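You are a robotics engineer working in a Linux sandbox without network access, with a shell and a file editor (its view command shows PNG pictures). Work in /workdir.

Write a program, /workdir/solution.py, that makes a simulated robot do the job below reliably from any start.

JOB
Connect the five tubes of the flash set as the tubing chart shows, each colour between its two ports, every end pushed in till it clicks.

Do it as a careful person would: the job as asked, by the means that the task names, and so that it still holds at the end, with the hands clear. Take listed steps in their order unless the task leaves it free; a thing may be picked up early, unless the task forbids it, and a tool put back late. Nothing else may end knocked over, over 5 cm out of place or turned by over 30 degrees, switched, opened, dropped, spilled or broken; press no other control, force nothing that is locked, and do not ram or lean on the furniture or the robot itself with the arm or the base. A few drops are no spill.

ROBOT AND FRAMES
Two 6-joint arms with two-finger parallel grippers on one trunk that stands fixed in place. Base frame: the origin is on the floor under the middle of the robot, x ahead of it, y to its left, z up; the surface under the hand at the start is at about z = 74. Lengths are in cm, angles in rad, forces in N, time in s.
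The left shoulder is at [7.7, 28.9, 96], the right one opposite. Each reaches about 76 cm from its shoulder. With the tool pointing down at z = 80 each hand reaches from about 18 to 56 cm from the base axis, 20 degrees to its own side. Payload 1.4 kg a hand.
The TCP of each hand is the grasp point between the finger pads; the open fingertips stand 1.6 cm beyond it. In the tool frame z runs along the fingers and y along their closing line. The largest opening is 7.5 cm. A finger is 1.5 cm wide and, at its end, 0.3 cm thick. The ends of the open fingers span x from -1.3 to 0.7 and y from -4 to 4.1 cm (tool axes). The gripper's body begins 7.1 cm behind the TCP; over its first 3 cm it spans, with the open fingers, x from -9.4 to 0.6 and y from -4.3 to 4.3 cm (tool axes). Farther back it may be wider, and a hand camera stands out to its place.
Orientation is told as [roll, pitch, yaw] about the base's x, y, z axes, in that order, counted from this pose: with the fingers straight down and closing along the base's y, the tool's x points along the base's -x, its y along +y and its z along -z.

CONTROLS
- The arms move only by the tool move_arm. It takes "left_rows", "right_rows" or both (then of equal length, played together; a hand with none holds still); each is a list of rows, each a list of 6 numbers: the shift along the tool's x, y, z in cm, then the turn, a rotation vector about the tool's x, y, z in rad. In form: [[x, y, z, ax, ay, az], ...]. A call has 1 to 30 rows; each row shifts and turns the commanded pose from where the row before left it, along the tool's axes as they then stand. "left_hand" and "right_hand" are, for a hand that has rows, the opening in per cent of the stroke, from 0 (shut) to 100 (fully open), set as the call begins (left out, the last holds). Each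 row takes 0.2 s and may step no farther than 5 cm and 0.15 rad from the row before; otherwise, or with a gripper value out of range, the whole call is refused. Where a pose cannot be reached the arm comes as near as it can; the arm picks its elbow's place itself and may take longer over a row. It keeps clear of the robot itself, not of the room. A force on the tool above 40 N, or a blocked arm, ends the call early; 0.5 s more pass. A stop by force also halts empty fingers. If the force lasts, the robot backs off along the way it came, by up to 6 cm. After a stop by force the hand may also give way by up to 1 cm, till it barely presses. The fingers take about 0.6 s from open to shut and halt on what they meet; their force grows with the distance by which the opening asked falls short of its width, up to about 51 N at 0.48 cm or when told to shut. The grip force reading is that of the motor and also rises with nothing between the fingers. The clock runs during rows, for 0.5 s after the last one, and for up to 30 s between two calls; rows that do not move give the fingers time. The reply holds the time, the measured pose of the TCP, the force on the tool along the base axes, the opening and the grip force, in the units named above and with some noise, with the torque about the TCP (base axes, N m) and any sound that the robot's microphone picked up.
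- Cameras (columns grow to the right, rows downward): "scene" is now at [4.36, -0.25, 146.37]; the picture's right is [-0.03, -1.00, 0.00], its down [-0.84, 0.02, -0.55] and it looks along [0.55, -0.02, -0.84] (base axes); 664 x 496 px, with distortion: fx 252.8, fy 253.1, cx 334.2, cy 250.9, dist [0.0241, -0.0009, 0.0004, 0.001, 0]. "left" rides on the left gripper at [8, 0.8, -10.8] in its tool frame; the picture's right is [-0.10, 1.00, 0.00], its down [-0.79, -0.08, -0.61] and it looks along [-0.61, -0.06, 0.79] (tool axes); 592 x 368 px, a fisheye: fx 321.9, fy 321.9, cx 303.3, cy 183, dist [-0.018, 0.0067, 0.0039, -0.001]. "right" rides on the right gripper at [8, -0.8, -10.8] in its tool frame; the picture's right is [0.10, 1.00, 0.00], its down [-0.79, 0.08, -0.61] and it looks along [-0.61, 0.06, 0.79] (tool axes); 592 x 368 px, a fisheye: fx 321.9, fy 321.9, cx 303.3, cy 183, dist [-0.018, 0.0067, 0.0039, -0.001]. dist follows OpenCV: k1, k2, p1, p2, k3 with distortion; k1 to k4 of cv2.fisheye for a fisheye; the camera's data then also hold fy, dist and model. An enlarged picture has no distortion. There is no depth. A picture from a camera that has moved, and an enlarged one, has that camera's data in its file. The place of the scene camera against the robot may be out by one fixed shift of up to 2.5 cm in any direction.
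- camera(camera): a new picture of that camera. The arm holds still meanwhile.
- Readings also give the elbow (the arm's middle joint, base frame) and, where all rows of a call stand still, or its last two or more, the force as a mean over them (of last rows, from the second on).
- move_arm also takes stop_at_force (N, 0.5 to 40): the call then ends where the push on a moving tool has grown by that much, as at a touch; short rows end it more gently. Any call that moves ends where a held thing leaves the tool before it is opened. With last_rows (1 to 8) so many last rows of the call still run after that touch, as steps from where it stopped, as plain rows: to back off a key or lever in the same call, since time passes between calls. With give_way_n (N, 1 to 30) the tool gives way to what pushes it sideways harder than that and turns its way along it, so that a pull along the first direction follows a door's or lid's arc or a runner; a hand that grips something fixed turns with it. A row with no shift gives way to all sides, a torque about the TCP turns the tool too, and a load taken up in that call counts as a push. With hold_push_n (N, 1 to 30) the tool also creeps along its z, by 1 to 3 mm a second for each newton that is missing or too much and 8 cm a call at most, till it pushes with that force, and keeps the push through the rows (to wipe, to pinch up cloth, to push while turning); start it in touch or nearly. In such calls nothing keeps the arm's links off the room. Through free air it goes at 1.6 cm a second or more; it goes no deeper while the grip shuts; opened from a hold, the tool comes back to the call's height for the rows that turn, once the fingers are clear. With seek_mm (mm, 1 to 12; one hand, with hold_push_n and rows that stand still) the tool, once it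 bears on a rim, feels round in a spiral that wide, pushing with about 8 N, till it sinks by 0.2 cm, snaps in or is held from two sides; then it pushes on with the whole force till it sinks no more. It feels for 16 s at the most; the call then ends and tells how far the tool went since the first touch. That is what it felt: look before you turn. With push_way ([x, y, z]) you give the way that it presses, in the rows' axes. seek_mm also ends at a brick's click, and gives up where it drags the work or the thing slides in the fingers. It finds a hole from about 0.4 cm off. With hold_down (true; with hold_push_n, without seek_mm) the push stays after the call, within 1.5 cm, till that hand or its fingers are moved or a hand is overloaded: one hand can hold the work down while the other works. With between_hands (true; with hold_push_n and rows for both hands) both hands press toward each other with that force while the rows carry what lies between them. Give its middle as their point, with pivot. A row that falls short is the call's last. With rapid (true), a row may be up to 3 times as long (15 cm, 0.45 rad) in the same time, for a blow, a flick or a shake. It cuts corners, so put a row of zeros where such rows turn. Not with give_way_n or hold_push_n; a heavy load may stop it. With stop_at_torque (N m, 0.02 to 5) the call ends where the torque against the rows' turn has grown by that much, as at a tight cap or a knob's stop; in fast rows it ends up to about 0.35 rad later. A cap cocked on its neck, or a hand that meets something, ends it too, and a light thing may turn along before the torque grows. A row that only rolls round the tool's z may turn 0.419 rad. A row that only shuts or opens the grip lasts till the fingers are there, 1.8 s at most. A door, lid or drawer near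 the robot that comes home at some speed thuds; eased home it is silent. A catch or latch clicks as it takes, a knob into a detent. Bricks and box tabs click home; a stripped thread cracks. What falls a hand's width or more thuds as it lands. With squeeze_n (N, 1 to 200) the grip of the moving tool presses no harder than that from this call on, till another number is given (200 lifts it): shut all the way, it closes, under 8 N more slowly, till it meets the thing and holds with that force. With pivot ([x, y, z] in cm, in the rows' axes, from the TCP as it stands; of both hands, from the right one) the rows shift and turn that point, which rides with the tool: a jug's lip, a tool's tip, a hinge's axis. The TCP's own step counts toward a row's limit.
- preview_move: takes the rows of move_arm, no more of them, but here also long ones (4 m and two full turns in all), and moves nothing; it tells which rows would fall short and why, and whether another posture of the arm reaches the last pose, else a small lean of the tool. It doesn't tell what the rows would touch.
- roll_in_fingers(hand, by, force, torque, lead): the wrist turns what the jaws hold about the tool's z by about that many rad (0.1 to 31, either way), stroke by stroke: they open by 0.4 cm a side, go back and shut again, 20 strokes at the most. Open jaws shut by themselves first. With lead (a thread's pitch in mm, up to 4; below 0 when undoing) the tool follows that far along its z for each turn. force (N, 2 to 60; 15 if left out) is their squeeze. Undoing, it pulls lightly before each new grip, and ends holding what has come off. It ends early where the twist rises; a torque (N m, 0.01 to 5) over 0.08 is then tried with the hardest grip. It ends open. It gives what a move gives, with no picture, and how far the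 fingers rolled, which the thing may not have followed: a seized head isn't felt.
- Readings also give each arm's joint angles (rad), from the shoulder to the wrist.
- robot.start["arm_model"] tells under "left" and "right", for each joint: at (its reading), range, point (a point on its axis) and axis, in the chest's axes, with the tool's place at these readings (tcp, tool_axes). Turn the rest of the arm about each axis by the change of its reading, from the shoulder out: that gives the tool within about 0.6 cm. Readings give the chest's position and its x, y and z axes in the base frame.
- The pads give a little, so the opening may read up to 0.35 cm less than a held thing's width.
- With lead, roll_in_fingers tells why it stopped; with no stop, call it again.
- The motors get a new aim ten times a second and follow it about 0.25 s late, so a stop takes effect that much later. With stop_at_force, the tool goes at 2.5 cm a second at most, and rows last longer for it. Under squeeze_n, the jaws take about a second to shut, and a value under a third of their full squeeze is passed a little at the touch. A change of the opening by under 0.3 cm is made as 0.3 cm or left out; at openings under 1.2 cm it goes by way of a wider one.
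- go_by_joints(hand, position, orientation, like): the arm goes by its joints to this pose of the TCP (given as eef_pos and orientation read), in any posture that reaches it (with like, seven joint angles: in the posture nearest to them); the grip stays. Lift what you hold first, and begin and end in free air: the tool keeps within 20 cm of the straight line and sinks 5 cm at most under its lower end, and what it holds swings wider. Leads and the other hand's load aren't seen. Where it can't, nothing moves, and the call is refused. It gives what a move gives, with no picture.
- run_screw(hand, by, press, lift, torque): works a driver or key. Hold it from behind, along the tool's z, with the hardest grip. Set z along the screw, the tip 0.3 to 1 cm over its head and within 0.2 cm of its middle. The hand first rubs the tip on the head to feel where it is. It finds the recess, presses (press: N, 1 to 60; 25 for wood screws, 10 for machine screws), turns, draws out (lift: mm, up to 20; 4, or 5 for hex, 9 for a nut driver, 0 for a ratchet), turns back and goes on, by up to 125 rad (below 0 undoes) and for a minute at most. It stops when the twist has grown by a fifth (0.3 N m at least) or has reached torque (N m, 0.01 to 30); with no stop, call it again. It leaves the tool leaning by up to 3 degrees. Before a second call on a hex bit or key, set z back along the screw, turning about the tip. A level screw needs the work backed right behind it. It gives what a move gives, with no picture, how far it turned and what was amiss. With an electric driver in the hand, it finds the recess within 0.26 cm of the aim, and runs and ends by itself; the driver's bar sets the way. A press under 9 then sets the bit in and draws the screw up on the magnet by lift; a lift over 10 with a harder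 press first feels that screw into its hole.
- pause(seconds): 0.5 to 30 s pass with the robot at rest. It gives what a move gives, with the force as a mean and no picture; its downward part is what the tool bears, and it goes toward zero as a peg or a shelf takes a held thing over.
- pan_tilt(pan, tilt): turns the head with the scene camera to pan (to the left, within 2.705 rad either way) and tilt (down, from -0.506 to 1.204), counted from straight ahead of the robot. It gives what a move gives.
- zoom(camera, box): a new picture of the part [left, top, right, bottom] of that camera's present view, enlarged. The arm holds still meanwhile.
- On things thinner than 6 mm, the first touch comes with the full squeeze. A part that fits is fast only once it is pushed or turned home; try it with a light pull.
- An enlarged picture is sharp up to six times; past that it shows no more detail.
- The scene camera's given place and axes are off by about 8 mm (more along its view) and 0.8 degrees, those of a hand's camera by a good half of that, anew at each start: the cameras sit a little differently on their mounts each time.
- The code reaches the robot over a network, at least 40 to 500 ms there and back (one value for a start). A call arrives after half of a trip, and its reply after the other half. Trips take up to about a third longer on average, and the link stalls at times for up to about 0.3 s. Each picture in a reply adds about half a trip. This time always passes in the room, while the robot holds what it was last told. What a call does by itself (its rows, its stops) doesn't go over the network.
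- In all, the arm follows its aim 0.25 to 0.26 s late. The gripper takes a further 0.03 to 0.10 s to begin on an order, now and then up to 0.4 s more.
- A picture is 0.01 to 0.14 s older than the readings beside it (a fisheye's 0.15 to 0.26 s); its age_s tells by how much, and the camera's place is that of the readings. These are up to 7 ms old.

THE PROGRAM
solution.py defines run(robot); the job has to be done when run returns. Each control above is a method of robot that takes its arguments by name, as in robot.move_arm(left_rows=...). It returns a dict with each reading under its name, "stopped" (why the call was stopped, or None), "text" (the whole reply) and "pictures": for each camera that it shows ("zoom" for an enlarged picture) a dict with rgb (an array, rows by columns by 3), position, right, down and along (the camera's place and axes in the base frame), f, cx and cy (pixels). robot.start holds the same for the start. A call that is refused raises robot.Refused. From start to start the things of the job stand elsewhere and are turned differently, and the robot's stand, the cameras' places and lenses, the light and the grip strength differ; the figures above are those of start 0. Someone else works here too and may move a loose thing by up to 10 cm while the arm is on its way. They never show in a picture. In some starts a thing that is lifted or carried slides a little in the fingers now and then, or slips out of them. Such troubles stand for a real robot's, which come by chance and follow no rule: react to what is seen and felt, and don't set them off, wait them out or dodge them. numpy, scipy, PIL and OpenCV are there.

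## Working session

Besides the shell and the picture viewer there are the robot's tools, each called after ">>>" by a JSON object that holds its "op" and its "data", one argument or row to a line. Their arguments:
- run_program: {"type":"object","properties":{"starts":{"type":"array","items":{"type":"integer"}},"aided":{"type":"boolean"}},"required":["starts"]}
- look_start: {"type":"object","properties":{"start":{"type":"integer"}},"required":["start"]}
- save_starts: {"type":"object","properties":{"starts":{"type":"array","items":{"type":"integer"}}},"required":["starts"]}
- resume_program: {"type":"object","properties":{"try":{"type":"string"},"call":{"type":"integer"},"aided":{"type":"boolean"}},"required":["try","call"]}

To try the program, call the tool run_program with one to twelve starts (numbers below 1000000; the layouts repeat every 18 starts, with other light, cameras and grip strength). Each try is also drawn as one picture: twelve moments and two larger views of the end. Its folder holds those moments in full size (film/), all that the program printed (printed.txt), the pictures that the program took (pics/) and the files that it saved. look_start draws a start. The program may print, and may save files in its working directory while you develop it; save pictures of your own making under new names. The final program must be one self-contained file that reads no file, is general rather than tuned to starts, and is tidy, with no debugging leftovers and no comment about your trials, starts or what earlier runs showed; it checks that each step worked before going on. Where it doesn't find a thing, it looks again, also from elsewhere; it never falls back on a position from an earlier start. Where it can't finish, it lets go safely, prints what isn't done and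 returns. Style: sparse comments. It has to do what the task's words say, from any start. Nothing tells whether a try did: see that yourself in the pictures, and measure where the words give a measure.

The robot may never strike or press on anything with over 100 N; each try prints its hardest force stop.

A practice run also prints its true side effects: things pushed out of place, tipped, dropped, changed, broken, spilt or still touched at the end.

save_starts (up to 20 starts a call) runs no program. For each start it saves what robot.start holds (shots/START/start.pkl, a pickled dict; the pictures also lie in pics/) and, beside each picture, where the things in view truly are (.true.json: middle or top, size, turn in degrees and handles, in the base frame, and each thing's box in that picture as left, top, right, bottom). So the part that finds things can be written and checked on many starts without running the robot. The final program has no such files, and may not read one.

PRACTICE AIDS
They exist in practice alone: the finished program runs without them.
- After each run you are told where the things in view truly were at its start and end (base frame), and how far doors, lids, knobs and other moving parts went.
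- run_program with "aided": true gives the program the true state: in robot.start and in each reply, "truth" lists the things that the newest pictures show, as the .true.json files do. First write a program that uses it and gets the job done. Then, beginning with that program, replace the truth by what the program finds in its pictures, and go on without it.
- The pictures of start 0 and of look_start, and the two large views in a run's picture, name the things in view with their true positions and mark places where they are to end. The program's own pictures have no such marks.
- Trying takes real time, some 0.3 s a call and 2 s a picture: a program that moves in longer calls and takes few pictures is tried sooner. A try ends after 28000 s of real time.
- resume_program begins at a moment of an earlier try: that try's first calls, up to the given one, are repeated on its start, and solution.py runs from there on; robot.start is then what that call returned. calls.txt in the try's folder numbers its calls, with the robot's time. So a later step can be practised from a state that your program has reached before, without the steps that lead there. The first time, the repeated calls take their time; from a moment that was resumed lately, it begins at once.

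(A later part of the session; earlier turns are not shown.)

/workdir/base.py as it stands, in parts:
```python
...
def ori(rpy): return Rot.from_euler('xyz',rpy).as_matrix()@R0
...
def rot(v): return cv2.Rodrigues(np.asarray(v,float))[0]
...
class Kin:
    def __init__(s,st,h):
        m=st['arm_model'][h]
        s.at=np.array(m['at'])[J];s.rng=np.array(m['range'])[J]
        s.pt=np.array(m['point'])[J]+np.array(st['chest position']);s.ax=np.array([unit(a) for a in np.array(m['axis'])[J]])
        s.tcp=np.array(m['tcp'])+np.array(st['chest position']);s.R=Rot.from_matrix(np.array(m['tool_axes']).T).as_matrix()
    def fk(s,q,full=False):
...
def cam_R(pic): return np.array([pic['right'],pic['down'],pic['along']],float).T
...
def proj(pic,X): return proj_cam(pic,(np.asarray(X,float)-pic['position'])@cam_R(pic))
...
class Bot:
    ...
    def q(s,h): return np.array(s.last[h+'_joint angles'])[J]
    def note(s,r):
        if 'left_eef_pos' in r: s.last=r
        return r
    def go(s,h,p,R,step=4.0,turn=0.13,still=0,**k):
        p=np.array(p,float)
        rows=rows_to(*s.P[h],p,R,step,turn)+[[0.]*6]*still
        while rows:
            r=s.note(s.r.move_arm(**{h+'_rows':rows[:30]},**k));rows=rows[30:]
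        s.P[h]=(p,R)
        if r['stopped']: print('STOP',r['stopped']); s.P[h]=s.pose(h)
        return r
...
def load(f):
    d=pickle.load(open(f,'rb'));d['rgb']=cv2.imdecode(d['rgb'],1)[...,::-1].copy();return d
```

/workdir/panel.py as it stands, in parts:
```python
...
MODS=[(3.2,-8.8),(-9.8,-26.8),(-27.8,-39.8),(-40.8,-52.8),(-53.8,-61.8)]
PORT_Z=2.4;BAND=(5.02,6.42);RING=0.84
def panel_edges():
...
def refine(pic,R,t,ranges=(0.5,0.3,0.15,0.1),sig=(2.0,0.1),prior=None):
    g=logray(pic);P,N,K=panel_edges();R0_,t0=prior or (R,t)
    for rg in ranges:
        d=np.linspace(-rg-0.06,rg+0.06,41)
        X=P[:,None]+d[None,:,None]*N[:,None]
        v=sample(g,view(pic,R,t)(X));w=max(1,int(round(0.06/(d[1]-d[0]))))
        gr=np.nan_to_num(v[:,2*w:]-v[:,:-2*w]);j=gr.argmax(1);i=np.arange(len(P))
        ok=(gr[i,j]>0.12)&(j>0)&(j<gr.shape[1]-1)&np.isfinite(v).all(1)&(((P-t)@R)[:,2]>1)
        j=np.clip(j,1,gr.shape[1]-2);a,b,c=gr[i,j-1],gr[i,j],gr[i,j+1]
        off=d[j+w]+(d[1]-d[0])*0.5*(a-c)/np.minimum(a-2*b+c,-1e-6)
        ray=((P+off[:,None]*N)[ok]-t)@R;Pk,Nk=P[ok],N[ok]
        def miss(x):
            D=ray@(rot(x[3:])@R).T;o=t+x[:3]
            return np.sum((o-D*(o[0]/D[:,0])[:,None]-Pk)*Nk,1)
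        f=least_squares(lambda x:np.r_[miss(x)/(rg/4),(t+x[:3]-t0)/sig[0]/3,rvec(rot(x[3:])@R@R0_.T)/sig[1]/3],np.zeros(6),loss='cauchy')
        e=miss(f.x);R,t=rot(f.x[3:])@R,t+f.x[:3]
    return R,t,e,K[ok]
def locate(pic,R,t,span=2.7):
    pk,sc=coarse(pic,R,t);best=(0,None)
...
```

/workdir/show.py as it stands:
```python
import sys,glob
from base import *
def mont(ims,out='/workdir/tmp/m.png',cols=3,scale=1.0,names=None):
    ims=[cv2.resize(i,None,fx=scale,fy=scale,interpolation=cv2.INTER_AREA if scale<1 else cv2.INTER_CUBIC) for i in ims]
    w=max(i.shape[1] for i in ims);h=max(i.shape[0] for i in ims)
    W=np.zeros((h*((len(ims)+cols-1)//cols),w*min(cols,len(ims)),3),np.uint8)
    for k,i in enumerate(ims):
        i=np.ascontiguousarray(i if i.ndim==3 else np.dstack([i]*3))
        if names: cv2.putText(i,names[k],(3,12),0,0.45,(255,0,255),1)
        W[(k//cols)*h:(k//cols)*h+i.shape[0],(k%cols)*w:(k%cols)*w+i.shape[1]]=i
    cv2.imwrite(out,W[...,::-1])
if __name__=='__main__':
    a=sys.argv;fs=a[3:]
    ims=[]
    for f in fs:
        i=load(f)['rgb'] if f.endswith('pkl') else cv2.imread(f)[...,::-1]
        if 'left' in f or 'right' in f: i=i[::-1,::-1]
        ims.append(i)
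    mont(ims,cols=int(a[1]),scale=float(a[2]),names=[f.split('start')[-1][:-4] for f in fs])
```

```bash
cd /workdir; python3 - <<'EOF'
import re
s=open('panel.py').read()
s=s.replace("    return R,t,e,K[ok]\n","    return R,t,e,K[ok],ray,Pk,Nk\n")
open('panel.py','w').write(s)
EOF
cat > t5.py <<'EOF'
from panel import *
import panel,glob
run=sys.argv[1]
O=np.array([48.45,float(sys.argv[2]),74.0])
fs=sorted(glob.glob(run+'/k/*cal.pkl'));ps=[load(f) for f in fs]
st=pickle.load(open(run+'/start.pkl','rb'));kin={h:Kin(st,h) for h in('left','right')}
obs=[]
for f,p in zip(fs,ps):
    R=cam_R(p);t=np.array(p['position'])-O;h='left' if 'left' in f else 'right'
    r=locate(p,R,t)
    if r is None: continue
    g=np.abs(r[2])<0.04
    if g.sum()<60: continue
    obs.append(dict(h=h,R=R,t=np.array(p['position']),q=np.array(p['read'][h+'_joint angles'])[J],K=r[3][g],ray=r[4][g],P=r[5][g],N=r[6][g],f=f,tcp=np.array(p['read'][h+'_eef_pos'])))
def grav(k,q):
    p,R,P,A=k.fk(q,True)
    com=[P[1],(P[1]+P[2])/2,(P[2]+P[3])/2,P[4],P[5],P[5]+3*R[:,2]];m=[0,1.2,1.0,0.35,0.35,0.6]
    return np.array([sum(m[j]*9.81*np.cross(com[j]-P[i],[0,0,-1])@A[i] for j in range(i,6))/100 for i in range(6)])
for o in obs:
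    k=kin[o['h']];o['fk']=k.fk(o['q'],True);o['tau']=grav(k,o['q'])
n=len(obs)
def camera(o,a,own):
    p,R,P,A=o['fk']
    dq=a[:6]+a[12:18]*o['tau']
    w=dq@A;dt=dq@np.cross(A,o['t']-P)
    return rot(w+R@a[9:12]+own[3:])@o['R'],o['t']+dt+R@a[6:9]+own[:3]
def res(x,show=False):
    out=[];geo=x[:3];org=x[3:6];yaw=x[6];Rz=rot([0,0,yaw])
    for i,o in enumerate(obs):
        a=x[7:25] if o['h']=='left' else x[25:43];own=x[43+6*i:49+6*i]
        R,t=camera(o,a,own);t=(t-O-org)@Rz;D=o['ray']@R.T@Rz
        e=np.sum((t-D*(t[0]/D[:,0])[:,None]-o['P'])*o['N'],1)+np.where(o['K']==10,geo[0],np.where(o['K']==11,-geo[1],-geo[2]))
        out+= [e/0.04,own[:3]/0.05,own[3:]/0.004]
        if show: print(o['f'][-17:-8],own[:3].round(2),np.degrees(own[3:]).round(2),'%.3f'%e.std(),o['tau'].round(1))
    for a in (x[7:25],x[25:43]): out+=[a[:6]/0.03,a[6:9]/0.3,a[9:12]/0.006,a[12:18]/np.array([.003,.003,.003,.02,.02,.02])]
    out+=[[org[2]/0.1,yaw/0.02]]
    return np.concatenate(out)
f=least_squares(res,np.zeros(43+6*n),x_scale='jac');x=f.x;res(x,True)
print('geo',np.array([*panel.BAND,panel.RING])+x[:3],'org',O+x[3:6],np.degrees(x[6]))
for a in (x[7:25],x[25:43]): print('dq',np.degrees(a[:6]).round(2),'mount',a[6:9].round(2),np.degrees(a[9:12]).round(2),'comp',np.degrees(a[12:18]).round(2))
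EOF
python3 t5.py runs/005_start3 21.75
```

```text
/010_left [ 0.03  0.03 -0.01] [-0.12 -0.03  0.2 ] 0.014 [ 0.   7.1  4.   0.8 -0.1 -0. ]
/011_left [-0.02 -0.01  0.02] [-0.08 -0.05 -0.2 ] 0.013 [ 0.   8.   4.1  0.8 -0.1 -0. ]
/012_left [-0.06 -0.06  0.02] [ 0.01  0.02 -0.16] 0.012 [ 0.   9.5  4.5  0.7 -0.1 -0. ]
/013_left [-0.07 -0.04  0.02] [ 0.05  0.07 -0.15] 0.012 [ 0.  10.9  4.8  0.6 -0.2 -0. ]
/014_left [ 0.05  0.04 -0.04] [0.05 0.01 0.12] 0.012 [ 0.   9.5  4.5  0.7 -0.2 -0. ]
/015_left [-0.01  0.   -0.01] [-0.02  0.07 -0.07] 0.013 [ 0.   8.   4.1  0.8 -0.1 -0. ]
/016_left [ 0.03  0.05 -0.02] [-0.08  0.03  0.11] 0.014 [ 0.   7.4  3.9  0.9 -0.1 -0. ]
/017_left [-0.04 -0.02 -0.01] [-0.06 -0.06 -0.25] 0.014 [ 0.   8.9  4.3  0.5 -0.1 -0. ]
/018_left [ 0.05  0.05 -0.02] [-0.04  0.    0.06] 0.013 [ 0.   8.   4.1  0.8 -0.1 -0. ]
/019_left [-0.03 -0.03  0.  ] [ 0.    0.09 -0.07] 0.016 [ 0.   6.3  3.8  0.7 -0.1 -0. ]
/020_left [-0.02  0.02 -0.01] [-0.11 -0.22 -0.03] 0.014 [ 0.   7.6  4.7  0.8 -0.1 -0. ]
/021_left [0.03 0.01 0.01] [-0.06 -0.08 -0.02] 0.012 [ 0.   8.   4.2  0.8 -0.1 -0. ]
/023_left [ 0.02 -0.03 -0.01] [0.03 0.07 0.05] 0.016 [ 0.   6.2  3.8  0.8  0.1 -0. ]
/024_left [-0.01  0.01  0.03] [ 0.24 -0.02  0.08] 0.016 [ 0.   7.9  4.2  0.8  0.  -0. ]
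/025_left [ 0.04  0.05 -0.02] [-0.03  0.06  0.12] 0.018 [ 0.   8.8  4.1  0.3 -0.2 -0. ]
/026_left [ 0.02 -0.03  0.03] [ 0.15 -0.08  0.14] 0.018 [ 0.   8.1  4.3  0.1 -0.  -0. ]
027_right [ 0.03 -0.05  0.03] [ 0.17 -0.15 -0.15] 0.014 [ 0.   7.1  4.   0.8 -0.1 -0. ]
028_right [-0.02  0.04  0.02] [ 0.07 -0.06  0.17] 0.013 [ 0.   8.   4.2  0.8 -0.1 -0. ]
029_right [-0.04  0.02  0.02] [-0.01  0.04  0.14] 0.012 [ 0.   9.4  4.5  0.7 -0.1 -0. ]
030_right [-0.08  0.04  0.02] [-0.07  0.06  0.1 ] 0.013 [ 0.  11.   4.8  0.6 -0.2 -0. ]
031_right [ 0.05 -0.02 -0.03] [-0.07  0.04 -0.09] 0.012 [ 0.   9.4  4.5  0.7 -0.2 -0. ]
032_right [ 0.03 -0.03 -0.01] [ 0.03 -0.   -0.06] 0.012 [ 0.   8.   4.1  0.8 -0.1 -0. ]
033_right [ 0.03 -0.04 -0.01] [ 0.05  0.05 -0.05] 0.013 [ 0.   7.4  3.9  0.9 -0.1 -0. ]
034_right [-0.03  0.05 -0.  ] [ 0.04 -0.12  0.03] 0.013 [ 0.   8.8  4.3  0.5 -0.1 -0. ]
035_right [ 0.04 -0.04 -0.02] [ 0.04  0.01 -0.09] 0.012 [ 0.   8.   4.1  0.8 -0.1 -0. ]
036_right [-0.04  0.   -0.01] [-0.11  0.26  0.13] 0.017 [ 0.   6.2  3.8  0.7 -0.1 -0. ]
037_right [-0.03  0.03 -0.01] [ 0.06 -0.14 -0.  ] 0.014 [ 0.   7.6  4.7  0.8 -0.1 -0. ]
038_right [ 0.02 -0.03  0.02] [ 0.04 -0.16 -0.1 ] 0.013 [ 0.   8.   4.2  0.8 -0.1 -0. ]
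039_right [0.01 0.02 0.  ] [0.16 0.1  0.06] 0.016 [ 0.   6.5  3.7  0.6 -0.2 -0. ]
040_right [-0.   -0.01  0.02] [ 0.1 -0.1  0.1] 0.017 [ 0.   6.2  3.8  0.8  0.1 -0. ]
041_right [-0.02 -0.03  0.03] [-0.14 -0.02  0.09] 0.018 [ 0.   7.9  4.2  0.8  0.  -0. ]
042_right [ 0.04 -0.05 -0.02] [-0.15  0.09 -0.13] 0.014 [ 0.   8.8  4.1  0.3 -0.2 -0. ]
043_right [ 0.01  0.04 -0.03] [-0.16 -0.03 -0.07] 0.019 [ 0.   8.1  4.3  0.1 -0.   0. ]
geo [5.00744299 6.40394463 0.83361321] org [47.4209542  22.21979598 73.97024747] 0.6677537517168988
dq [-0.45 -0.06  0.2   2.07  0.52  1.14] mount [-0.4   0.48  0.62] [ 0.32  0.11 -0.19] comp [-0.    0.03  0.11  0.35  0.4   0.  ]
dq [ 0.46 -0.99  0.47  0.31 -0.11  0.87] mount [ 0.15  0.43 -0.46] [ 0.08 -0.21 -0.09] comp [-0.    0.11  0.03  0.7   0.31 -0.  ]
```

```bash
cd /workdir; sed -i 's/BAND=(5.02,6.42)/BAND=(5.0,6.4)/; s/RING=0.84/RING=0.835/' panel.py; cat > t6.py <<'EOF'
from panel import *
from show import mont
import glob
ims=[]
for h in('left','right'):
    ps=[load(f) for f in sorted(glob.glob(f'runs/005_start3/k/*{h}zcal.pkl'))]
    p=ps[0];r=p['read'];P=np.array(r[h+'_eef_pos']);R=ori(r[h+'_orientation'])
    print(R.T@(p['position']-P),(R.T@cam_R(p)).round(4),[ (q['f'],q['cx'],q['cy']) for q in ps[:3]])
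    im=np.sort([q['rgb'] for q in ps],0)[-3]
    for sg in(-1,1):
        u=proj(p,P+R@np.array([0.6,sg*3.9,1.6]));x,y=u.astype(int)
        c=cv2.resize(np.clip(im[y-30:y+70,x-50:x+50]*1.5,0,255).astype(np.uint8),None,fx=4,fy=4,interpolation=cv2.INTER_CUBIC)
        cv2.circle(c,(200,120),3,(255,0,0),-1);ims.append(c)
mont(ims,cols=4)
EOF
python3 t6.py
```

```text
[  7.91858344   0.74827318 -10.77282802] [[-0.0966 -0.7868 -0.6096]
 [ 0.9953 -0.0771 -0.0585]
 [-0.0011 -0.6123  0.7907]] [(288.2, 292.5, 322.6), (288.2, 292.5, 322.6), (288.2, 292.5, 322.6)]
[  7.97989934  -0.79       -10.76479942] [[ 9.780e-02 -7.859e-01 -6.106e-01]
 [ 9.952e-01  7.770e-02  5.930e-02]
 [ 8.000e-04 -6.133e-01  7.897e-01]] [(288.2, 292.5, 322.6), (288.2, 292.5, 322.6), (288.2, 292.5, 322.6)]
```

View /workdir/tmp/m.png

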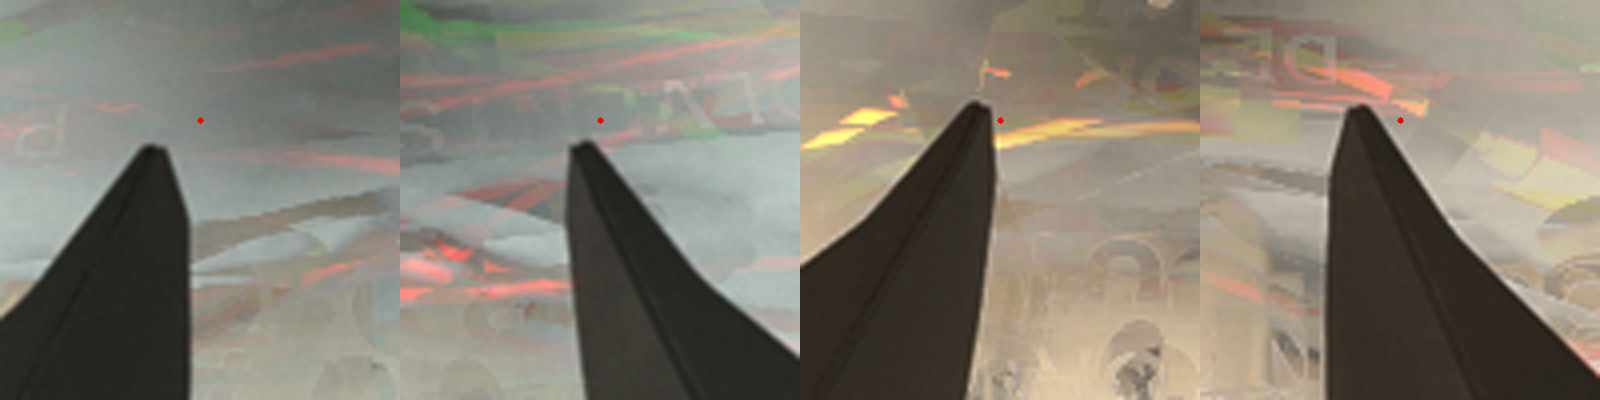

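```bash
cd /workdir; cat > core.py <<'EOF'
import cv2
import numpy as np
from scipy import ndimage
from scipy.optimize import least_squares
from scipy.spatial import cKDTree
from scipy.spatial.transform import Rotation

# Lengths are in cm. The set's frame: x into its front, y to the left from
# the port SOLVENTS A, z up from the bench.
PORTS = {"SOLVENTS A": 0.0, "SOLVENTS B": -5.6, "PUMP A": -12.8, "PUMP B": -18.3,
         "PUMP OUT": -23.8, "DETECTOR IN": -31.0, "DETECTOR OUT": -36.6,
         "COLUMN IN": -44.0, "COLUMN OUT": -49.6, "COLLECT IN": -57.8}
PORT_Y = np.array(list(PORTS.values()))
MODULES = [(3.2, -8.8), (-9.8, -26.8), (-27.8, -39.8), (-40.8, -52.8), (-53.8, -61.8)]
PORT_Z, RING, BAND, SET_TOP = 2.4, 0.835, (5.0, 6.4), 6.9
BENCH_Z = 74.0

HANDS = ("left", "right")
JOINTS = [0, 1, 3, 4, 5, 6]
DOWN = np.diag([-1.0, 1.0, -1.0])
X, Y, Z = np.eye(3)
STROKE = 7.5
TIP = np.array([0.6, 0.0, 1.6])
TIP_HALF = 0.13
STILL = [0.0] * 6


def vec(*v):
    return np.array(v, float)


def rot(v):
    return cv2.Rodrigues(np.asarray(v, float))[0]


def rotvec(R):
    return Rotation.from_matrix(R).as_rotvec()


def unit(v):
    return v / np.linalg.norm(v, axis=-1, keepdims=True)


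def skew(v):
    return np.array([[0, -v[2], v[1]], [v[2], 0, -v[0]], [-v[1], v[0], 0]])


def wrap(a):
    return (a + np.pi) % (2 * np.pi) - np.pi


def heading(yaw):
    return vec(np.cos(yaw), np.sin(yaw), 0)


def attitude(yaw, tilt, lean=0.0):
    """Fingers down, swung forward by tilt, leaning about the heading, turned to yaw."""
    return rot(yaw * Z) @ rot(lean * X) @ rot(-tilt * Y) @ DOWN


class View:
    """A picture with its camera's pose (R, t) in some frame."""

    def __init__(self, pic):
        self.rgb = np.asarray(pic["rgb"])
        self.R = Rotation.from_matrix(np.array([pic["right"], pic["down"], pic["along"]]).T).as_matrix()
        self.t = np.array(pic["position"], float)
        self.f = vec(pic["f"], pic.get("fy", pic["f"]))
        self.c = vec(pic["cx"], pic["cy"])
        self.model, self.dist = pic.get("model"), pic.get("dist")

    def at(self, R, t):
        other = object.__new__(View)
        other.__dict__.update(self.__dict__, R=R, t=t)
        return other

    def project(self, points):
        p = (np.asarray(points, float) - self.t) @ self.R
        k = self.dist
        if self.model == "fisheye":
            r = np.hypot(p[..., 0], p[..., 1]) + 1e-9
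            a = np.arctan2(r, p[..., 2])
            scale = a * (1 + k[0] * a**2 + k[1] * a**4 + k[2] * a**6 + k[3] * a**8) / r
        else:
            scale = 1 / np.maximum(p[..., 2], 1e-3)
            if self.model:
                r2 = np.minimum((p[..., 0]**2 + p[..., 1]**2) * scale**2, 9)
                scale = scale * (1 + k[0] * r2 + k[1] * r2**2)
        return p[..., :2] * scale[..., None] * self.f + self.c

    def rays(self, uv):
        xy = (np.asarray(uv, float) - self.c) / self.f
        return unit(np.concatenate([xy, np.ones_like(xy[..., :1])], -1)) @ self.R.T

    def box(self, points):
        uv = self.project(points)
        size = self.rgb.shape[1::-1]
        lo, hi = np.clip(uv.min(0), 0, size), np.clip(uv.max(0), 0, size)
        return [int(v) for v in (*lo, *np.ceil(hi))]

    def read(self, image, points):
        return sample(image, self.project(points))

    def brightness(self):
        return np.log(cv2.GaussianBlur(self.rgb[..., :2].astype(np.float32).mean(2), (0, 0), 0.8) + 12)


def sample(image, uv):
    uv = np.clip(uv, -9, 9999).astype(np.float32)
    return cv2.remap(image, uv[..., 0], uv[..., 1], cv2.INTER_LINEAR, borderValue=(np.nan,) * 4)


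def peaks(score, size, least):
    return np.argwhere((score == cv2.dilate(score, np.ones((size, size)))) & (score > least))


# ---- the set's front as a landmark ----

def front_edges():
    points, normals = [], []
    for y in PORT_Y:
        for a in np.arange(20) * np.pi / 10:
            n = vec(0, np.cos(a), np.sin(a))
            if n[2] < 0.9:
                points.append(vec(0, y, PORT_Z) + RING * n)
                normals.append(n)
    for left, right in MODULES:
        for y in np.arange(left - 0.6, right + 0.5, -0.5):
            points += [vec(0, y, BAND[0]), vec(0, y, BAND[1])]
            normals += [-Z, Z]
    return np.array(points), np.array(normals)


EDGE_POINTS, EDGE_NORMALS = front_edges()


def on_front(rays, R, t):
    d = rays @ R.T
    return t - d * (t[0] / d[:, 0])[:, None]


def find_rings(view, y_range, z_range, s=8):
    """Dark rings on the plane x = 0, as (y, z, score)."""
    ys, zs = np.arange(*y_range, 1 / s), np.arange(*z_range, 1 / s)
    y, z = np.meshgrid(ys, zs)
    flat = view.read(view.brightness(), np.stack([0 * y, y, z], -1))
    seen = np.isfinite(flat)
    dz, dy = np.mgrid[-12:13, -12:13] / s
    r = np.hypot(dy, dz)
    ring = np.clip((r - RING) * s + 0.5, 0, 1).astype(np.float32)
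    mask = ((r < 1.35) & (r > 0.4) & (dz < 1.05)).astype(np.float32)
    score = cv2.matchTemplate(np.nan_to_num(flat), ring, cv2.TM_CCOEFF_NORMED, mask=mask)
    score = np.nan_to_num(score, posinf=0, neginf=0)
    score[(cv2.erode(seen.astype(np.uint8), np.ones((21, 21)))[12:-12, 12:-12] == 0) | (score > 1)] = 0
    i, j = peaks(score, 9, 0.7).T
    return np.c_[ys[j + 12], zs[i + 12], score[i, j]]


def match_rings(rings, reach):
    """Pairs (port, ring) of the row of ports that fits the rings best."""
    best, pairs = 0, np.zeros((0, 2), int)
    scale, slope = [a.ravel() for a in np.meshgrid(np.arange(0.88, 1.125, 0.01), np.arange(-0.12, 0.125, 0.015))]
    for ring in rings:
        for y in PORT_Y:
            shift = np.linalg.norm(ring[:2] - [y, PORT_Z])
            if shift > reach:
                continue
            row = ring[:2] + np.stack([np.outer(scale, PORT_Y - y), np.outer(slope, PORT_Y - y)], -1)
            dist = np.linalg.norm(row[:, :, None] - rings[:, :2], axis=-1)
            near, which = dist.min(2), dist.argmin(2)
            value = (rings[which, 2] * np.clip(1 - near / 0.6, 0, 1)).sum(1) - 0.3 * shift / reach
            k = value.argmax()
            if value[k] > best:
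                best, pairs = value[k], np.c_[np.arange(len(PORT_Y)), which[k]][near[k] < 0.6]
    return pairs


def pose_from_rings(view, rings, pairs, spread):
    rays = (np.c_[np.zeros(len(pairs)), rings[pairs[:, 1], :2]] - view.t) @ view.R
    ports = np.c_[PORT_Y[pairs[:, 0]], np.full(len(pairs), PORT_Z)]

    def misfit(x):
        hit = on_front(rays, rot(x[3:]) @ view.R, view.t + x[:3])
        return np.r_[(hit[:, 1:] - ports).ravel() / 0.08, x / np.repeat(spread, 3)]

    x = least_squares(misfit, np.zeros(6)).x
    return view.at(rot(x[3:]) @ view.R, view.t + x[:3])


def fit_front(views, prior, spread, ranges=(0.5, 0.3, 0.15, 0.1)):
    """Camera pose from the edges of rings and bands in views that share it.

    Gives R, t, the information that the edges hold, and how many of them fit."""
    R, t = views[0].R, views[0].t
    images = [v.brightness() for v in views]
    for reach in ranges:
        steps = np.linspace(-reach - 0.06, reach + 0.06, 41)
        step = steps[1] - steps[0]
        w = max(1, round(0.06 / step))
        found = []
        for view, image in zip(views, images):
            profile = view.at(R, t).read(image, EDGE_POINTS[:, None] + steps[:, None] * EDGE_NORMALS[:, None])
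            rise = np.nan_to_num(profile[:, 2 * w:] - profile[:, :-2 * w])
            i, j = np.arange(len(rise)), rise.argmax(1)
            good = (rise[i, j] > 0.12) & (j > 0) & (j < rise.shape[1] - 1) & np.isfinite(profile).all(1)
            j = np.clip(j, 1, rise.shape[1] - 2)
            a, b, c = rise[i, j - 1], rise[i, j], rise[i, j + 1]
            offset = steps[j + w] + step * 0.5 * (a - c) / np.minimum(a - 2 * b + c, -1e-6)
            found.append(np.c_[i, offset][good])
        index, offset = np.vstack(found).T
        if len(index) < 12:
            return R, t, np.zeros((6, 6)), 0
        points, normals = EDGE_POINTS[index.astype(int)], EDGE_NORMALS[index.astype(int)]
        rays = (points + offset[:, None] * normals - t) @ R

        def miss(x):
            return ((on_front(rays, rot(x[3:]) @ R, t + x[:3]) - points) * normals).sum(1)

        def misfit(x):
            e = miss(x) / (reach / 3)
            away = np.r_[t + x[:3] - prior.t, rotvec(rot(x[3:]) @ R @ prior.R.T)]
            return np.r_[np.sign(e) * np.sqrt(np.log1p(e * e)), away / np.repeat(spread, 3)]

        x = least_squares(misfit, np.zeros(6)).x
        fits = np.abs(miss(x)) < 0.04
        slope = np.array([(miss(x + d) - miss(x))[fits] / 1e-4 for d in 1e-4 * np.eye(6)])
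        R, t = rot(x[3:]) @ R, t + x[:3]
    return R, t, slope @ slope.T / 0.04**2, int(fits.sum())


def sight_front(view, reach, spread):
    """fit_front for one view whose pose may be out by reach at the front."""
    rings = find_rings(view, (-68, 10), (-5, 11))
    pairs = match_rings(rings, reach)
    if not len(pairs):
        return view.R, view.t, np.zeros((6, 6)), 0
    return fit_front([pose_from_rings(view, rings, pairs, spread)], view, spread)


def find_fingertips(views, gap):
    """Shift of the hand camera on its mount, from views given in the tool's frame."""
    view = views[0]
    backlit = np.sort([v.rgb.astype(np.float32).max(2) for v in views], 0)[-2]
    rays, tips = [], []
    for side in (-1, 1):
        tip = TIP + side * (gap / 2 + TIP_HALF) * Y
        half = 1.5 * view.f[0] / np.linalg.norm(tip - view.t)
        steps = np.arange(-half, half, 0.25)
        uv = view.project(tip) + np.stack(np.meshgrid(steps, steps), -1)
        patch = sample(backlit, uv)
        dark, bright = np.percentile(patch, [3, 60])
        labels, _ = ndimage.label(ndimage.binary_opening(patch < dark + 0.4 * (bright - dark), iterations=2))
        finger = labels == np.bincount(labels[labels > 0]).argmax()
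        point = uv[finger]
        rays.append(view.rays(point[point[:, 1] < point[:, 1].min() + half * 0.05].mean(0)))
        tips.append(tip)
    across = [np.eye(3) - np.outer(r, r) for r in rays]
    return np.linalg.solve(sum(across), sum(a @ p for a, p in zip(across, tips))) - view.t


# ---- arms ----

class Chain:
    """Kinematics of one arm in the base frame."""

    def __init__(self, start, hand):
        model, chest = start["arm_model"][hand], np.array(start["chest position"])
        self.at = np.array(model["at"])[JOINTS]
        self.low, self.high = np.array(model["range"])[JOINTS].T
        self.points = np.array(model["point"])[JOINTS] + chest
        self.axes = unit(np.array(model["axis"])[JOINTS])
        self.tcp = np.array(model["tcp"]) + chest
        self.tool = Rotation.from_matrix(np.array(model["tool_axes"]).T).as_matrix()

    def forward(self, q):
        R, t = np.eye(3), np.zeros(3)
        points, axes = np.empty((6, 3)), np.empty((6, 3))
        for i in range(6):
            points[i], axes[i] = R @ self.points[i] + t, R @ self.axes[i]
            R = R @ rot(self.axes[i] * (q[i] - self.at[i]))
            t = points[i] - R @ self.points[i]
        return R @ self.tcp + t, R @ self.tool, points, axes

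    def inverse(self, p, R, q, margin=0.0):
        for _ in range(40):
            here, turned, points, axes = self.forward(q)
            error = np.r_[p - here, 20 * cv2.Rodrigues(R @ turned.T)[0].ravel()]
            if np.linalg.norm(error) < 0.02:
                break
            jac = np.vstack([np.cross(axes, here - points).T, 20 * axes.T])
            step = np.linalg.solve(jac.T @ jac + 0.5 * np.eye(6), jac.T @ error)
            moved = np.clip(q + step * min(1, 0.4 / np.abs(step).max()), self.low + margin, self.high - margin)
            if np.abs(moved - q).max() < 1e-4:
                break
            q = moved
        return q, np.linalg.norm(error)

    def weight(self, q):
        """Rough gravity torques (N m), by which the joints sag."""
        _, R, points, axes = self.forward(q)
        centres = [points[1], points[1:3].mean(0), points[2:4].mean(0), points[4], points[5], points[5] + 3 * R[:, 2]]
        moments = vec(0, 1.2, 1.0, 0.35, 0.35, 0.6)[:, None] * 0.0981
        return np.array([np.cross((moments * (centres - points[i]))[i:].sum(0), -Z) @ axes[i] for i in range(6)])


class Calibration:
    """Where the set stands, and how each arm's true pose differs from its readings.

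    x: the set's origin and yaw; then for each hand its joints' offsets, their sag
    under load, and a small shift and turn of the hand itself."""

    ARM_SPREAD = np.r_[[0.02, 0.02, 0.02, 0.04, 0.03, 0.03], [1e-5, 0.002, 0.002, 0.012, 0.012, 1e-5],
                       [0.1] * 3, [0.006] * 3]

    def __init__(self, chains, origin, yaw):
        self.chains, self.sightings = chains, []
        self.prior = np.r_[origin[:2], BENCH_Z, yaw, np.zeros(36)]
        self.spread = np.r_[2.0, 2.0, 0.4, 0.015, self.ARM_SPREAD, self.ARM_SPREAD]
        self.x = self.prior.copy()

    @staticmethod
    def part(hand):
        return slice(4, 22) if hand == "left" else slice(22, 40)

    def true_pose(self, hand, p, R, q):
        """The hand's pose in the set's frame, from its readings."""
        chain, x = self.chains[hand], self.x[self.part(hand)]
        p0, R0 = chain.forward(q)[:2]
        p1, R1 = chain.forward(q + x[:6] + x[6:12] * chain.weight(q))[:2]
        p, R = p1 + R1 @ R0.T @ (p - p0), R1 @ R0.T @ R
        back = rot(-self.x[3] * Z)
        return back @ (p + R @ x[12:15] - self.x[:3]), back @ R @ rot(x[15:])

    def in_base(self, p, R):
        turn = rot(self.x[3] * Z)
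        return turn @ p + self.x[:3], turn @ R

    def add(self, hand, reading, mount, R, t, information):
        loose = np.diag(np.repeat([0.07, 0.003], 3)**2)
        weight = information @ np.linalg.inv(np.eye(6) + loose @ information)
        self.sightings.append((hand, reading, mount, R, t, weight))
        for _ in range(3):
            normal, pull = np.diag(self.spread**-2), (self.prior - self.x) / self.spread**2
            for sighting in self.sightings:
                error, jac, weight = self.linearise(*sighting)
                trust = 1 / max(1, np.sqrt(abs(error @ weight @ error)) / 5)
                normal += trust * jac.T @ weight @ jac
                pull += trust * jac.T @ weight @ error
            self.x += np.linalg.solve(normal, pull)

    def linearise(self, hand, reading, mount, R, t, weight):
        p, turned = self.true_pose(hand, *reading)
        camera = p + turned @ mount[1]
        back = rot(-self.x[3] * Z)
        _, _, points, axes = self.chains[hand].forward(reading[2])
        points, axes = (points - self.x[:3]) @ back.T, axes @ back.T
        joints = np.vstack([np.cross(axes, camera - points).T, axes.T])
        jac = np.zeros((6, 40))
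        jac[:3, :3], jac[:, 3] = -back, -np.r_[np.cross(Z, camera), Z]
        jac[:, self.part(hand)] = np.c_[joints, joints * self.chains[hand].weight(reading[2]),
                                        np.vstack([turned, np.zeros((3, 3))]),
                                        np.vstack([skew(p - camera) @ turned, turned])]
        return np.r_[t - camera, rotvec(R @ (turned @ mount[0]).T)], jac, weight


def rows_between(p0, R0, p1, R1, step, turn):
    spin = rotvec(R0.T @ R1)
    n = int(max(1, np.ceil(np.linalg.norm(p1 - p0) / step), np.ceil(np.linalg.norm(spin) / turn)))
    return [np.r_[(R0 @ rot(spin * i / n)).T @ (p1 - p0) / n, spin / n].tolist() for i in range(n)]


class Arm:
    def __init__(self, rig, hand):
        self.rig, self.hand = rig, hand
        self.side = 1 if hand == "left" else -1
        self.chain = Chain(rig.state, hand)
        self.aim = self.reading()[:2]
        self.fisheye = self.in_tool(rig.state["pictures"][hand])
        self.shift = np.zeros(3)

    def sense(self, name):
        return np.array(self.rig.state[f"{self.hand}_{name}"], float)

    def reading(self):
        R = Rotation.from_euler("xyz", self.sense("orientation")).as_matrix() @ DOWN
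        return self.sense("eef_pos"), R, self.sense("joint angles")[JOINTS]

    def pose(self):
        return self.rig.calibration.true_pose(self.hand, *self.reading())

    def in_tool(self, picture):
        view, (p, R, _) = View(picture), self.reading()
        return view.at(R.T @ view.R, R.T @ (view.t - p))

    def mount(self):
        return self.fisheye.R, self.fisheye.t + self.shift

    def look(self, box):
        """An enlarged picture, with its camera in the hand's frame."""
        return View(self.rig.zoom(self.hand, box)).at(*self.mount())

    def look_at(self, point, half):
        corners = point + half * (np.array([[-1, -1, 0], [-1, 1, 0], [1, -1, 0], [1, 1, 0]]) @ self.fisheye.R.T)
        return self.look(self.fisheye.at(*self.mount()).box(corners))

    def in_set(self, view):
        p, R = self.pose()
        return view.at(R @ view.R, p + R @ view.t)

    def seed(self, p, R):
        """Joint angles near those that give this pose of the base frame."""
        to = p - self.chain.points[0]
        bearing = np.arctan2(to[1], to[0])
        twist = wrap(np.arctan2(-R[0, 1], R[1, 1]) - bearing)
        return vec(-self.side * bearing, 0.5, 1.9, 0.4, np.pi / 2, np.clip(self.side * twist, -1.8, 1.8))

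    def solve(self, p, R, margin=0.0):
        """The reading at which the hand truly has this pose, and by how much it falls short."""
        calibration = self.rig.calibration
        want_p, want_R = calibration.in_base(p, R)
        read_p, read_R, q = want_p, want_R, self.seed(want_p, want_R)
        for _ in range(3):
            q, short = self.chain.inverse(read_p, read_R, q, margin)
            got_p, got_R = calibration.in_base(*calibration.true_pose(self.hand, read_p, read_R, q))
            read_p, read_R = read_p + want_p - got_p, want_R @ got_R.T @ read_R
        return read_p, read_R, short

    def play(self, rows, gap=None, **options):
        if gap is not None:
            options[f"{self.hand}_hand"] = float(np.clip(100 * gap / STROKE, 0, 100))
        for i in range(0, len(rows), 30):
            reply = self.rig.call("move_arm", **{f"{self.hand}_rows": rows[i:i + 30]}, **options)
            if reply["stopped"]:
                break
        return reply

    def drive(self, poses, step=4.0, turn=0.13, rest=0, **options):
        """Through poses given as readings. False if the move was stopped."""
        rows = []
        for pose in poses:
            rows += rows_between(*self.aim, *pose, step, turn)
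            self.aim = pose
        if self.play(rows + [STILL] * rest, **options)["stopped"]:
            self.aim = self.reading()[:2]
            return False
        return True

    def move(self, *poses, **options):
        """Through true poses of the set's frame."""
        return self.drive([self.solve(*pose)[:2] for pose in poses], **options)

    def settle(self, p, R, within=0.08, tries=3):
        """Works off what the soft joints leave undone."""
        for _ in range(tries):
            here, turned = self.pose()
            if np.linalg.norm(p - here) < within and np.linalg.norm(rotvec(R @ turned.T)) < 0.02:
                break
            turn = rot(self.rig.calibration.x[3] * Z)
            self.drive([(self.aim[0] + turn @ (p - here), rot(turn @ rotvec(R @ turned.T)) @ self.aim[1])], rest=1)
        return np.linalg.norm(p - self.pose()[0])


class Rig:
    def __init__(self, robot):
        self.robot, self.state = robot, robot.start
        self.arms = {hand: Arm(self, hand) for hand in HANDS}
        self.calibration = None

    def call(self, name, **arguments):
        reply = getattr(self.robot, name)(**arguments)
        if "left_eef_pos" in reply:
            self.state = reply
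        return reply

    def zoom(self, camera, box):
        return self.call("zoom", camera=camera, box=box)["pictures"]["zoom"]
EOF
cat > dev.py <<'EOF'
import os,pickle,time
from core import *
import core
class Rec:
    """wraps the robot: keeps pictures with the readings beside them"""
    def __init__(s,robot):
        s.r=robot;s.start=robot.start;s.Refused=robot.Refused;s.n=0;s.tag='';s.last=robot.start;s.extra=None
        os.makedirs('k',exist_ok=True)
        pickle.dump(robot.start,open('start.pkl','wb'))
    def __getattr__(s,name):
        def f(**k):
            r=getattr(s.r,name)(**k);s.n+=1
            if 'left_eef_pos' in r: s.last=r
            for key,p in r.get('pictures',{}).items():
                d=dict(p);d['read']={a:b for a,b in s.last.items() if a not in('pictures','text','truth')};d['truth']=r.get('truth')
                d['rgb']=cv2.imencode('.jpg',p['rgb'][...,::-1],[1,97,cv2.IMWRITE_JPEG_SAMPLING_FACTOR,cv2.IMWRITE_JPEG_SAMPLING_FACTOR_444])[1]
                d['extra']=s.extra() if s.extra else None
                pickle.dump(d,open(f"k/{s.n:04d}_{k.get('camera')}_{s.tag}.pkl",'wb'))
            return r
        return f
EOF
cat > solution.py <<'EOF'
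import sys; sys.path.insert(0,'/workdir')
from dev import *
np.set_printoptions(precision=2,suppress=True,linewidth=200)
def run(robot):
    robot=Rec(robot);rig=Rig(robot);L,Rr=rig.arms['left'],rig.arms['right']
    O=vec(48.45,21.75,74)
    rig.calibration=cal=Calibration({h:a.chain for h,a in rig.arms.items()},O,0)
    for a in (L,Rr): a.drive([(vec(20,a.side*50,101),attitude(a.side*.5,0))])
    sc=View(rig.call('camera',camera='scene')['pictures']['scene'])
    def scene(c,hw,tag):
        robot.tag=tag;rig.zoom('scene',sc.box([O+c+vec(dx*hw*.6,dy*hw,0) for dx in(-1,1) for dy in(-1,1)]))
    a=L;views=[];reads=[]
    a.move((vec(-12,2,18),attitude(0,.4)))
    for y,x,z,yaw,tilt in [(-3,-6,6,0,.7),(-16,-5,6,0,.7),(-28,-7,7,-.5,.5),(-22,-8,7,.6,.5),(-10,-9,10,0,.2),(-4,-7,7,-.8,.6)]:
        a.move((vec(x,y,z),attitude(yaw,tilt)),rest=2);robot.tag='cal'
        views.append(a.look([100,30,510,300]));reads.append(a.reading())
    a.shift=find_fingertips(views,a.sense('finger_gap'));print('shift',a.shift)
    for v,r in zip(views,reads):
        p,R=cal.true_pose(a.hand,*r);m=a.mount();v=v.at(R@m[0],p+R@m[1])
        R1,t1,info,n=sight_front(v,3.0,(1.0,0.05));print(n,t1-v.t,np.degrees(rotvec(R1@v.R.T)))
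        if n>40: cal.add(a.hand,r,m,R1,t1,info)
    print(cal.x[:4],np.degrees(cal.x[4:16]),cal.x[16:22])
    G=vec(0,0,0.8);T=0.7
    def say(t): print(t,'pose',a.pose()[0],'F',a.sense('contact_force'),'gap',a.sense('finger_gap'),a.sense('grip_force'),rig.state['stopped'],[l for l in rig.state['text'].split('\n') if 'sound' in l or 'click' in l])
    for c,yaw,port in ((vec(42.3,34.9,74.65),np.radians(86),0.0),):
        c=c-O;R=attitude(yaw,T);p=c-0.3*heading(yaw)-R@G
        print('tip z',(p+R@TIP)[2])
        a.move((vec(-8,5,10),attitude(0,T)),(p+5*Z,R),(p+2*Z,R),gap=2.6,rest=2);a.settle(p+2*Z,R);say('hover');robot.tag='hover';a.look_at(G+R.T@(-1*Z),3.5)
        a.move((p+0.1*Z,R),step=0.5,rest=1);say('down');a.settle(p+0.1*Z,R);say('down');robot.tag='down';a.look_at(G,2.5)
        a.play([STILL]*5,gap=0);say('shut');robot.tag='shut';a.look_at(G,2.5);scene(c,10,'shut')
        a.move((p+5*Z,R),step=1);say('lift');robot.tag='lift';a.look_at(G,2.5)
        R=attitude(0,T);p=vec(-1.6-0.9-1.5,port,PORT_Z)-R@G
        a.move((p+vec(-3,0,3),R),(p,R),step=1.5,turn=0.1,rest=2);say('front');print(p);a.settle(p,R);say('front');robot.tag='front';a.look_at(G,2.5);a.look_at(G,7);scene(vec(-8,-8,0),30,'front')
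        for i in range(12):
            a.move((p+vec(1.0+0.25*i,0,0),R),step=0.5,rest=2);say(f'push {1+0.25*i}')
            if abs(a.sense('contact_force')[0])>25: break
        print(rig.state['text'])
        robot.tag='in';a.look_at(G,2.5)
        a.aim=a.reading()[:2]
        a.play([STILL]*4,gap=2.6);say('open');a.move((p+vec(0,0,8),R),step=1.5);say('up');robot.tag='up';a.look_at(G+R.T@(-4*Z),7)
        a.drive([(vec(20,a.side*50,101),attitude(a.side*.5,0))]);scene(vec(-8,-8,0),30,'end');scene(vec(-2,0,0),8,'end')
EOF
```

```text
(no output)
```

>>> {"op": "run_program", "data": {
  "starts": [4]
}}

```text
start 4: the program ran to its end; ended at 86 s after 56 calls; force stops 0; side effects: none; picture: runs/006_start4/film.png
truly, at the start (base frame, cm): red tube middle [41.5, 18.9, 74.3]; red tube end middle [42.3, 34.9, 74.6], turned 176.0 degrees; red tube end middle [40.7, 2.9, 74.6], turned 177.0 degrees; blue tube middle [35.6, -31.5, 74.3]; blue tube end middle [36.8, -15.6, 74.6], turned 176.0 degrees; blue tube end middle [34.5, -47.5, 74.6], turned 176.0 degrees; yellow tube middle [39.7, -25.7, 74.3]; yellow tube end middle [40.5, -6.0, 74.6], turned 178.0 degrees; yellow tube end middle [39.0, -45.4, 74.6], turned 178.0 degrees; green tube middle [36.6, 22.3, 74.3]; green tube end middle [38.3, 41.1, 74.6], turned 175.0 degrees; green tube end middle [35.0, 3.4, 74.6], turned 174.0 degrees; black tube middle [44.1, 2.7, 74.3]; black tube end middle [45.6, 22.9, 74.6], turned 176.0 degrees; black tube end middle [42.6, -17.4, 74.6], turned 175.0 degrees
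truly, at the end (base frame, cm): red tube middle [37.5, 12.8, 74.9]; red tube end middle [46.3, 21.7, 76.0], turned 86.0 degrees; red tube end middle [41.4, -0.6, 74.7], turned -24.0 degrees; blue tube middle [35.6, -31.5, 74.3]; blue tube end middle [36.8, -15.6, 74.6], turned 176.0 degrees; blue tube end middle [34.5, -47.5, 74.6], turned 176.0 degrees; yellow tube middle [39.7, -25.7, 74.3]; yellow tube end middle [40.5, -6.0, 74.6], turned 178.0 degrees; yellow tube end middle [39.0, -45.4, 74.6], turned 178.0 degrees; green tube middle [36.6, 22.3, 74.3]; green tube end middle [38.3, 41.1, 74.6], turned 171.0 degrees; green tube end middle [35.0, 3.4, 74.6], turned 133.0 degrees; black tube middle [44.1, 2.8, 74.3]; black tube end middle [45.5, 22.9, 74.6], turned 149.0 degrees; black tube end middle [42.6, -17.4, 74.6], turned 166.0 degrees; bleed knob middle [54.0, 52.0, 75.3], turned -90.0 degrees
 z -0.34840436217019977
hover pose [-6.21 12.3   3.21] F [ 0.9  0.  -0.3] gap 2.59 0.1 None []
down pose [-6.29 12.42  1.58] F [-0.9 -1.7  7.1] gap 2.59 0.0 None []
down pose [-6.23 12.42  1.47] F [-3.5 -2.4 13.3] gap 2.59 0.1 None []
shut pose [-6.37 12.39  1.48] F [-0.7 -4.1 13.6] gap 1.34 49.8 None []
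lift pose [-6.23 12.32  6.09] F [ 0.8 -0.5 -0.6] gap 1.34 49.3 None []
front pose [-4.73  0.1   2.95] F [-0.3  0.1 -1.7] gap 1.34 50.0 None []
[-4.52  0.    3.01]
front pose [-4.48  0.07  3.02] F [ 1.8 -0.2 -2.5] gap 1.34 50.3 None []
push 1.0 pose [-3.59 -0.04  2.91] F [-0.6 -0.7  0.5] gap 1.34 50.8 None []
push 1.25 pose [-3.32 -0.14  3.  ] F [-1.1  0.3  1.6] gap 1.34 50.5 None []
push 1.5 pose [-3.14 -0.06  2.93] F [-1.1  0.4 -0.2] gap 1.34 49.5 None []
push 1.75 pose [-3.12  0.01  2.87] F [-2.6  0.   1.5] gap 1.34 50.2 None []
push 2.0 pose [-3.09  0.01  2.84] F [-5.6 -0.5  3.6] gap 1.34 50.4 None []
push 2.25 pose [-3.05  0.04  2.82] F [-7.2  0.9  7.8] gap 1.34 49.7 None []
push 2.5 pose [-3.01  0.08  2.76] F [-11.    1.1  14.2] gap 1.34 49.7 None []
push 2.75 pose [-2.97  0.09  2.73] F [-14.2  -0.3  15.8] gap 1.34 50.0 None []
push 3.0 pose [-2.94  0.09  2.72] F [-15.1  -0.9  18.3] gap 1.34 50.2 None []
push 3.25 pose [-2.93  0.09  2.69] F [-15.1   0.1  20.1] gap 1.34 50.2 None []
push 3.5 pose [-2.91  0.1   2.67] F [-19.2   0.5  24.6] gap 1.34 50.1 None []
push 3.75 pose [-2.9   0.11  2.63] F [-20.7   0.7  28. ] gap 1.34 50.1 None []
time_s: 76.8
left_eef_pos: [45.82, 21.6, 77.04]
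left_orientation: [0.026, -0.641, -0.051]
left_contact_force: [-20.7, 0.7, 28.0]
left_mean force: [-21.61, 0.09, 28.49]
left_torque: [0.08, 0.12, 0.02]
left_finger_gap: 1.34
left_grip_force: 50.1
left_joint angles: [0.25, 0.508, 0.0, 2.224, -0.216, 1.716, 0.162]
left_elbow: [20.39, 26.3, 119.11]
right_eef_pos: [20.09, -50.02, 100.87]
right_orientation: [-0.004, -0.002, -0.5]
right_contact_force: [-0.3, 0.5, -0.5]
right_mean force: [-0.09, -0.18, -0.09]
right_torque: [-0.01, -0.01, 0.02]
right_finger_gap: 7.49
right_grip_force: 0.1
right_joint angles: [-0.887, 0.051, 0.0, 1.66, 1.428, 1.574, -0.387]
right_elbow: [8.1, -32.6, 122.4]
left joints allow a turn about the tool's z of: [2.269, -1.92]
chest position: [-0.06, -0.02, 96.0]
chest axes: [[1.0, 0.0, 0.0009], [0.0, 1.0, 0.0002], [-0.0009, -0.0002, 1.0]]
head pan, tilt: [-0.119, 0.993]
open pose [-1.94  0.07  2.6 ] F [-7.5 -0.4  5.6] gap 2.66 0.0 None []
up pose [-3.1   0.06 11.26] F [ 2.6 -0.6 -0.8] gap 2.66 0.0 None []
```

```bash
cd /workdir; head -12 runs/006_start4/printed.txt; python3 show.py 4 0.75 $(ls runs/006_start4/k/*.pkl | grep -v -e cal -e 'scene_\.')
```

```text
shift [ 0.78  0.48 -0.28]
137 [-0.14  0.02 -0.07] [-0.44  1.4   1.33]
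182 [-0.2   0.01 -0.05] [ 0.22 -0.05 -0.21]
185 [0.11 0.12 0.11] [ 0.11 -0.05  0.17]
138 [ 0.04 -0.28 -0.07] [ 0.13 -0.27  0.18]
147 [0.06 0.03 0.  ] [ 0.04 -0.02  0.1 ]
156 [0.06 0.02 0.12] [0.08 0.42 0.08]
[47.94 21.59 73.81  0.  ] [ 0.04  0.34 -0.27  1.24  0.12  1.67  0.    0.05 -0.    0.44  0.44  0.  ] [ 0.11  0.06 -0.1  -0.   -0.01 -0.  ]
tip z -0.34840436217019977
hover pose [-6.21 12.3   3.21] F [ 0.9  0.  -0.3] gap 2.59 0.1 None []
down pose [-6.29 12.42  1.58] F [-0.9 -1.7  7.1] gap 2.59 0.0 None []
down pose [-6.23 12.42  1.47] F [-3.5 -2.4 13.3] gap 2.59 0.1 None []
```

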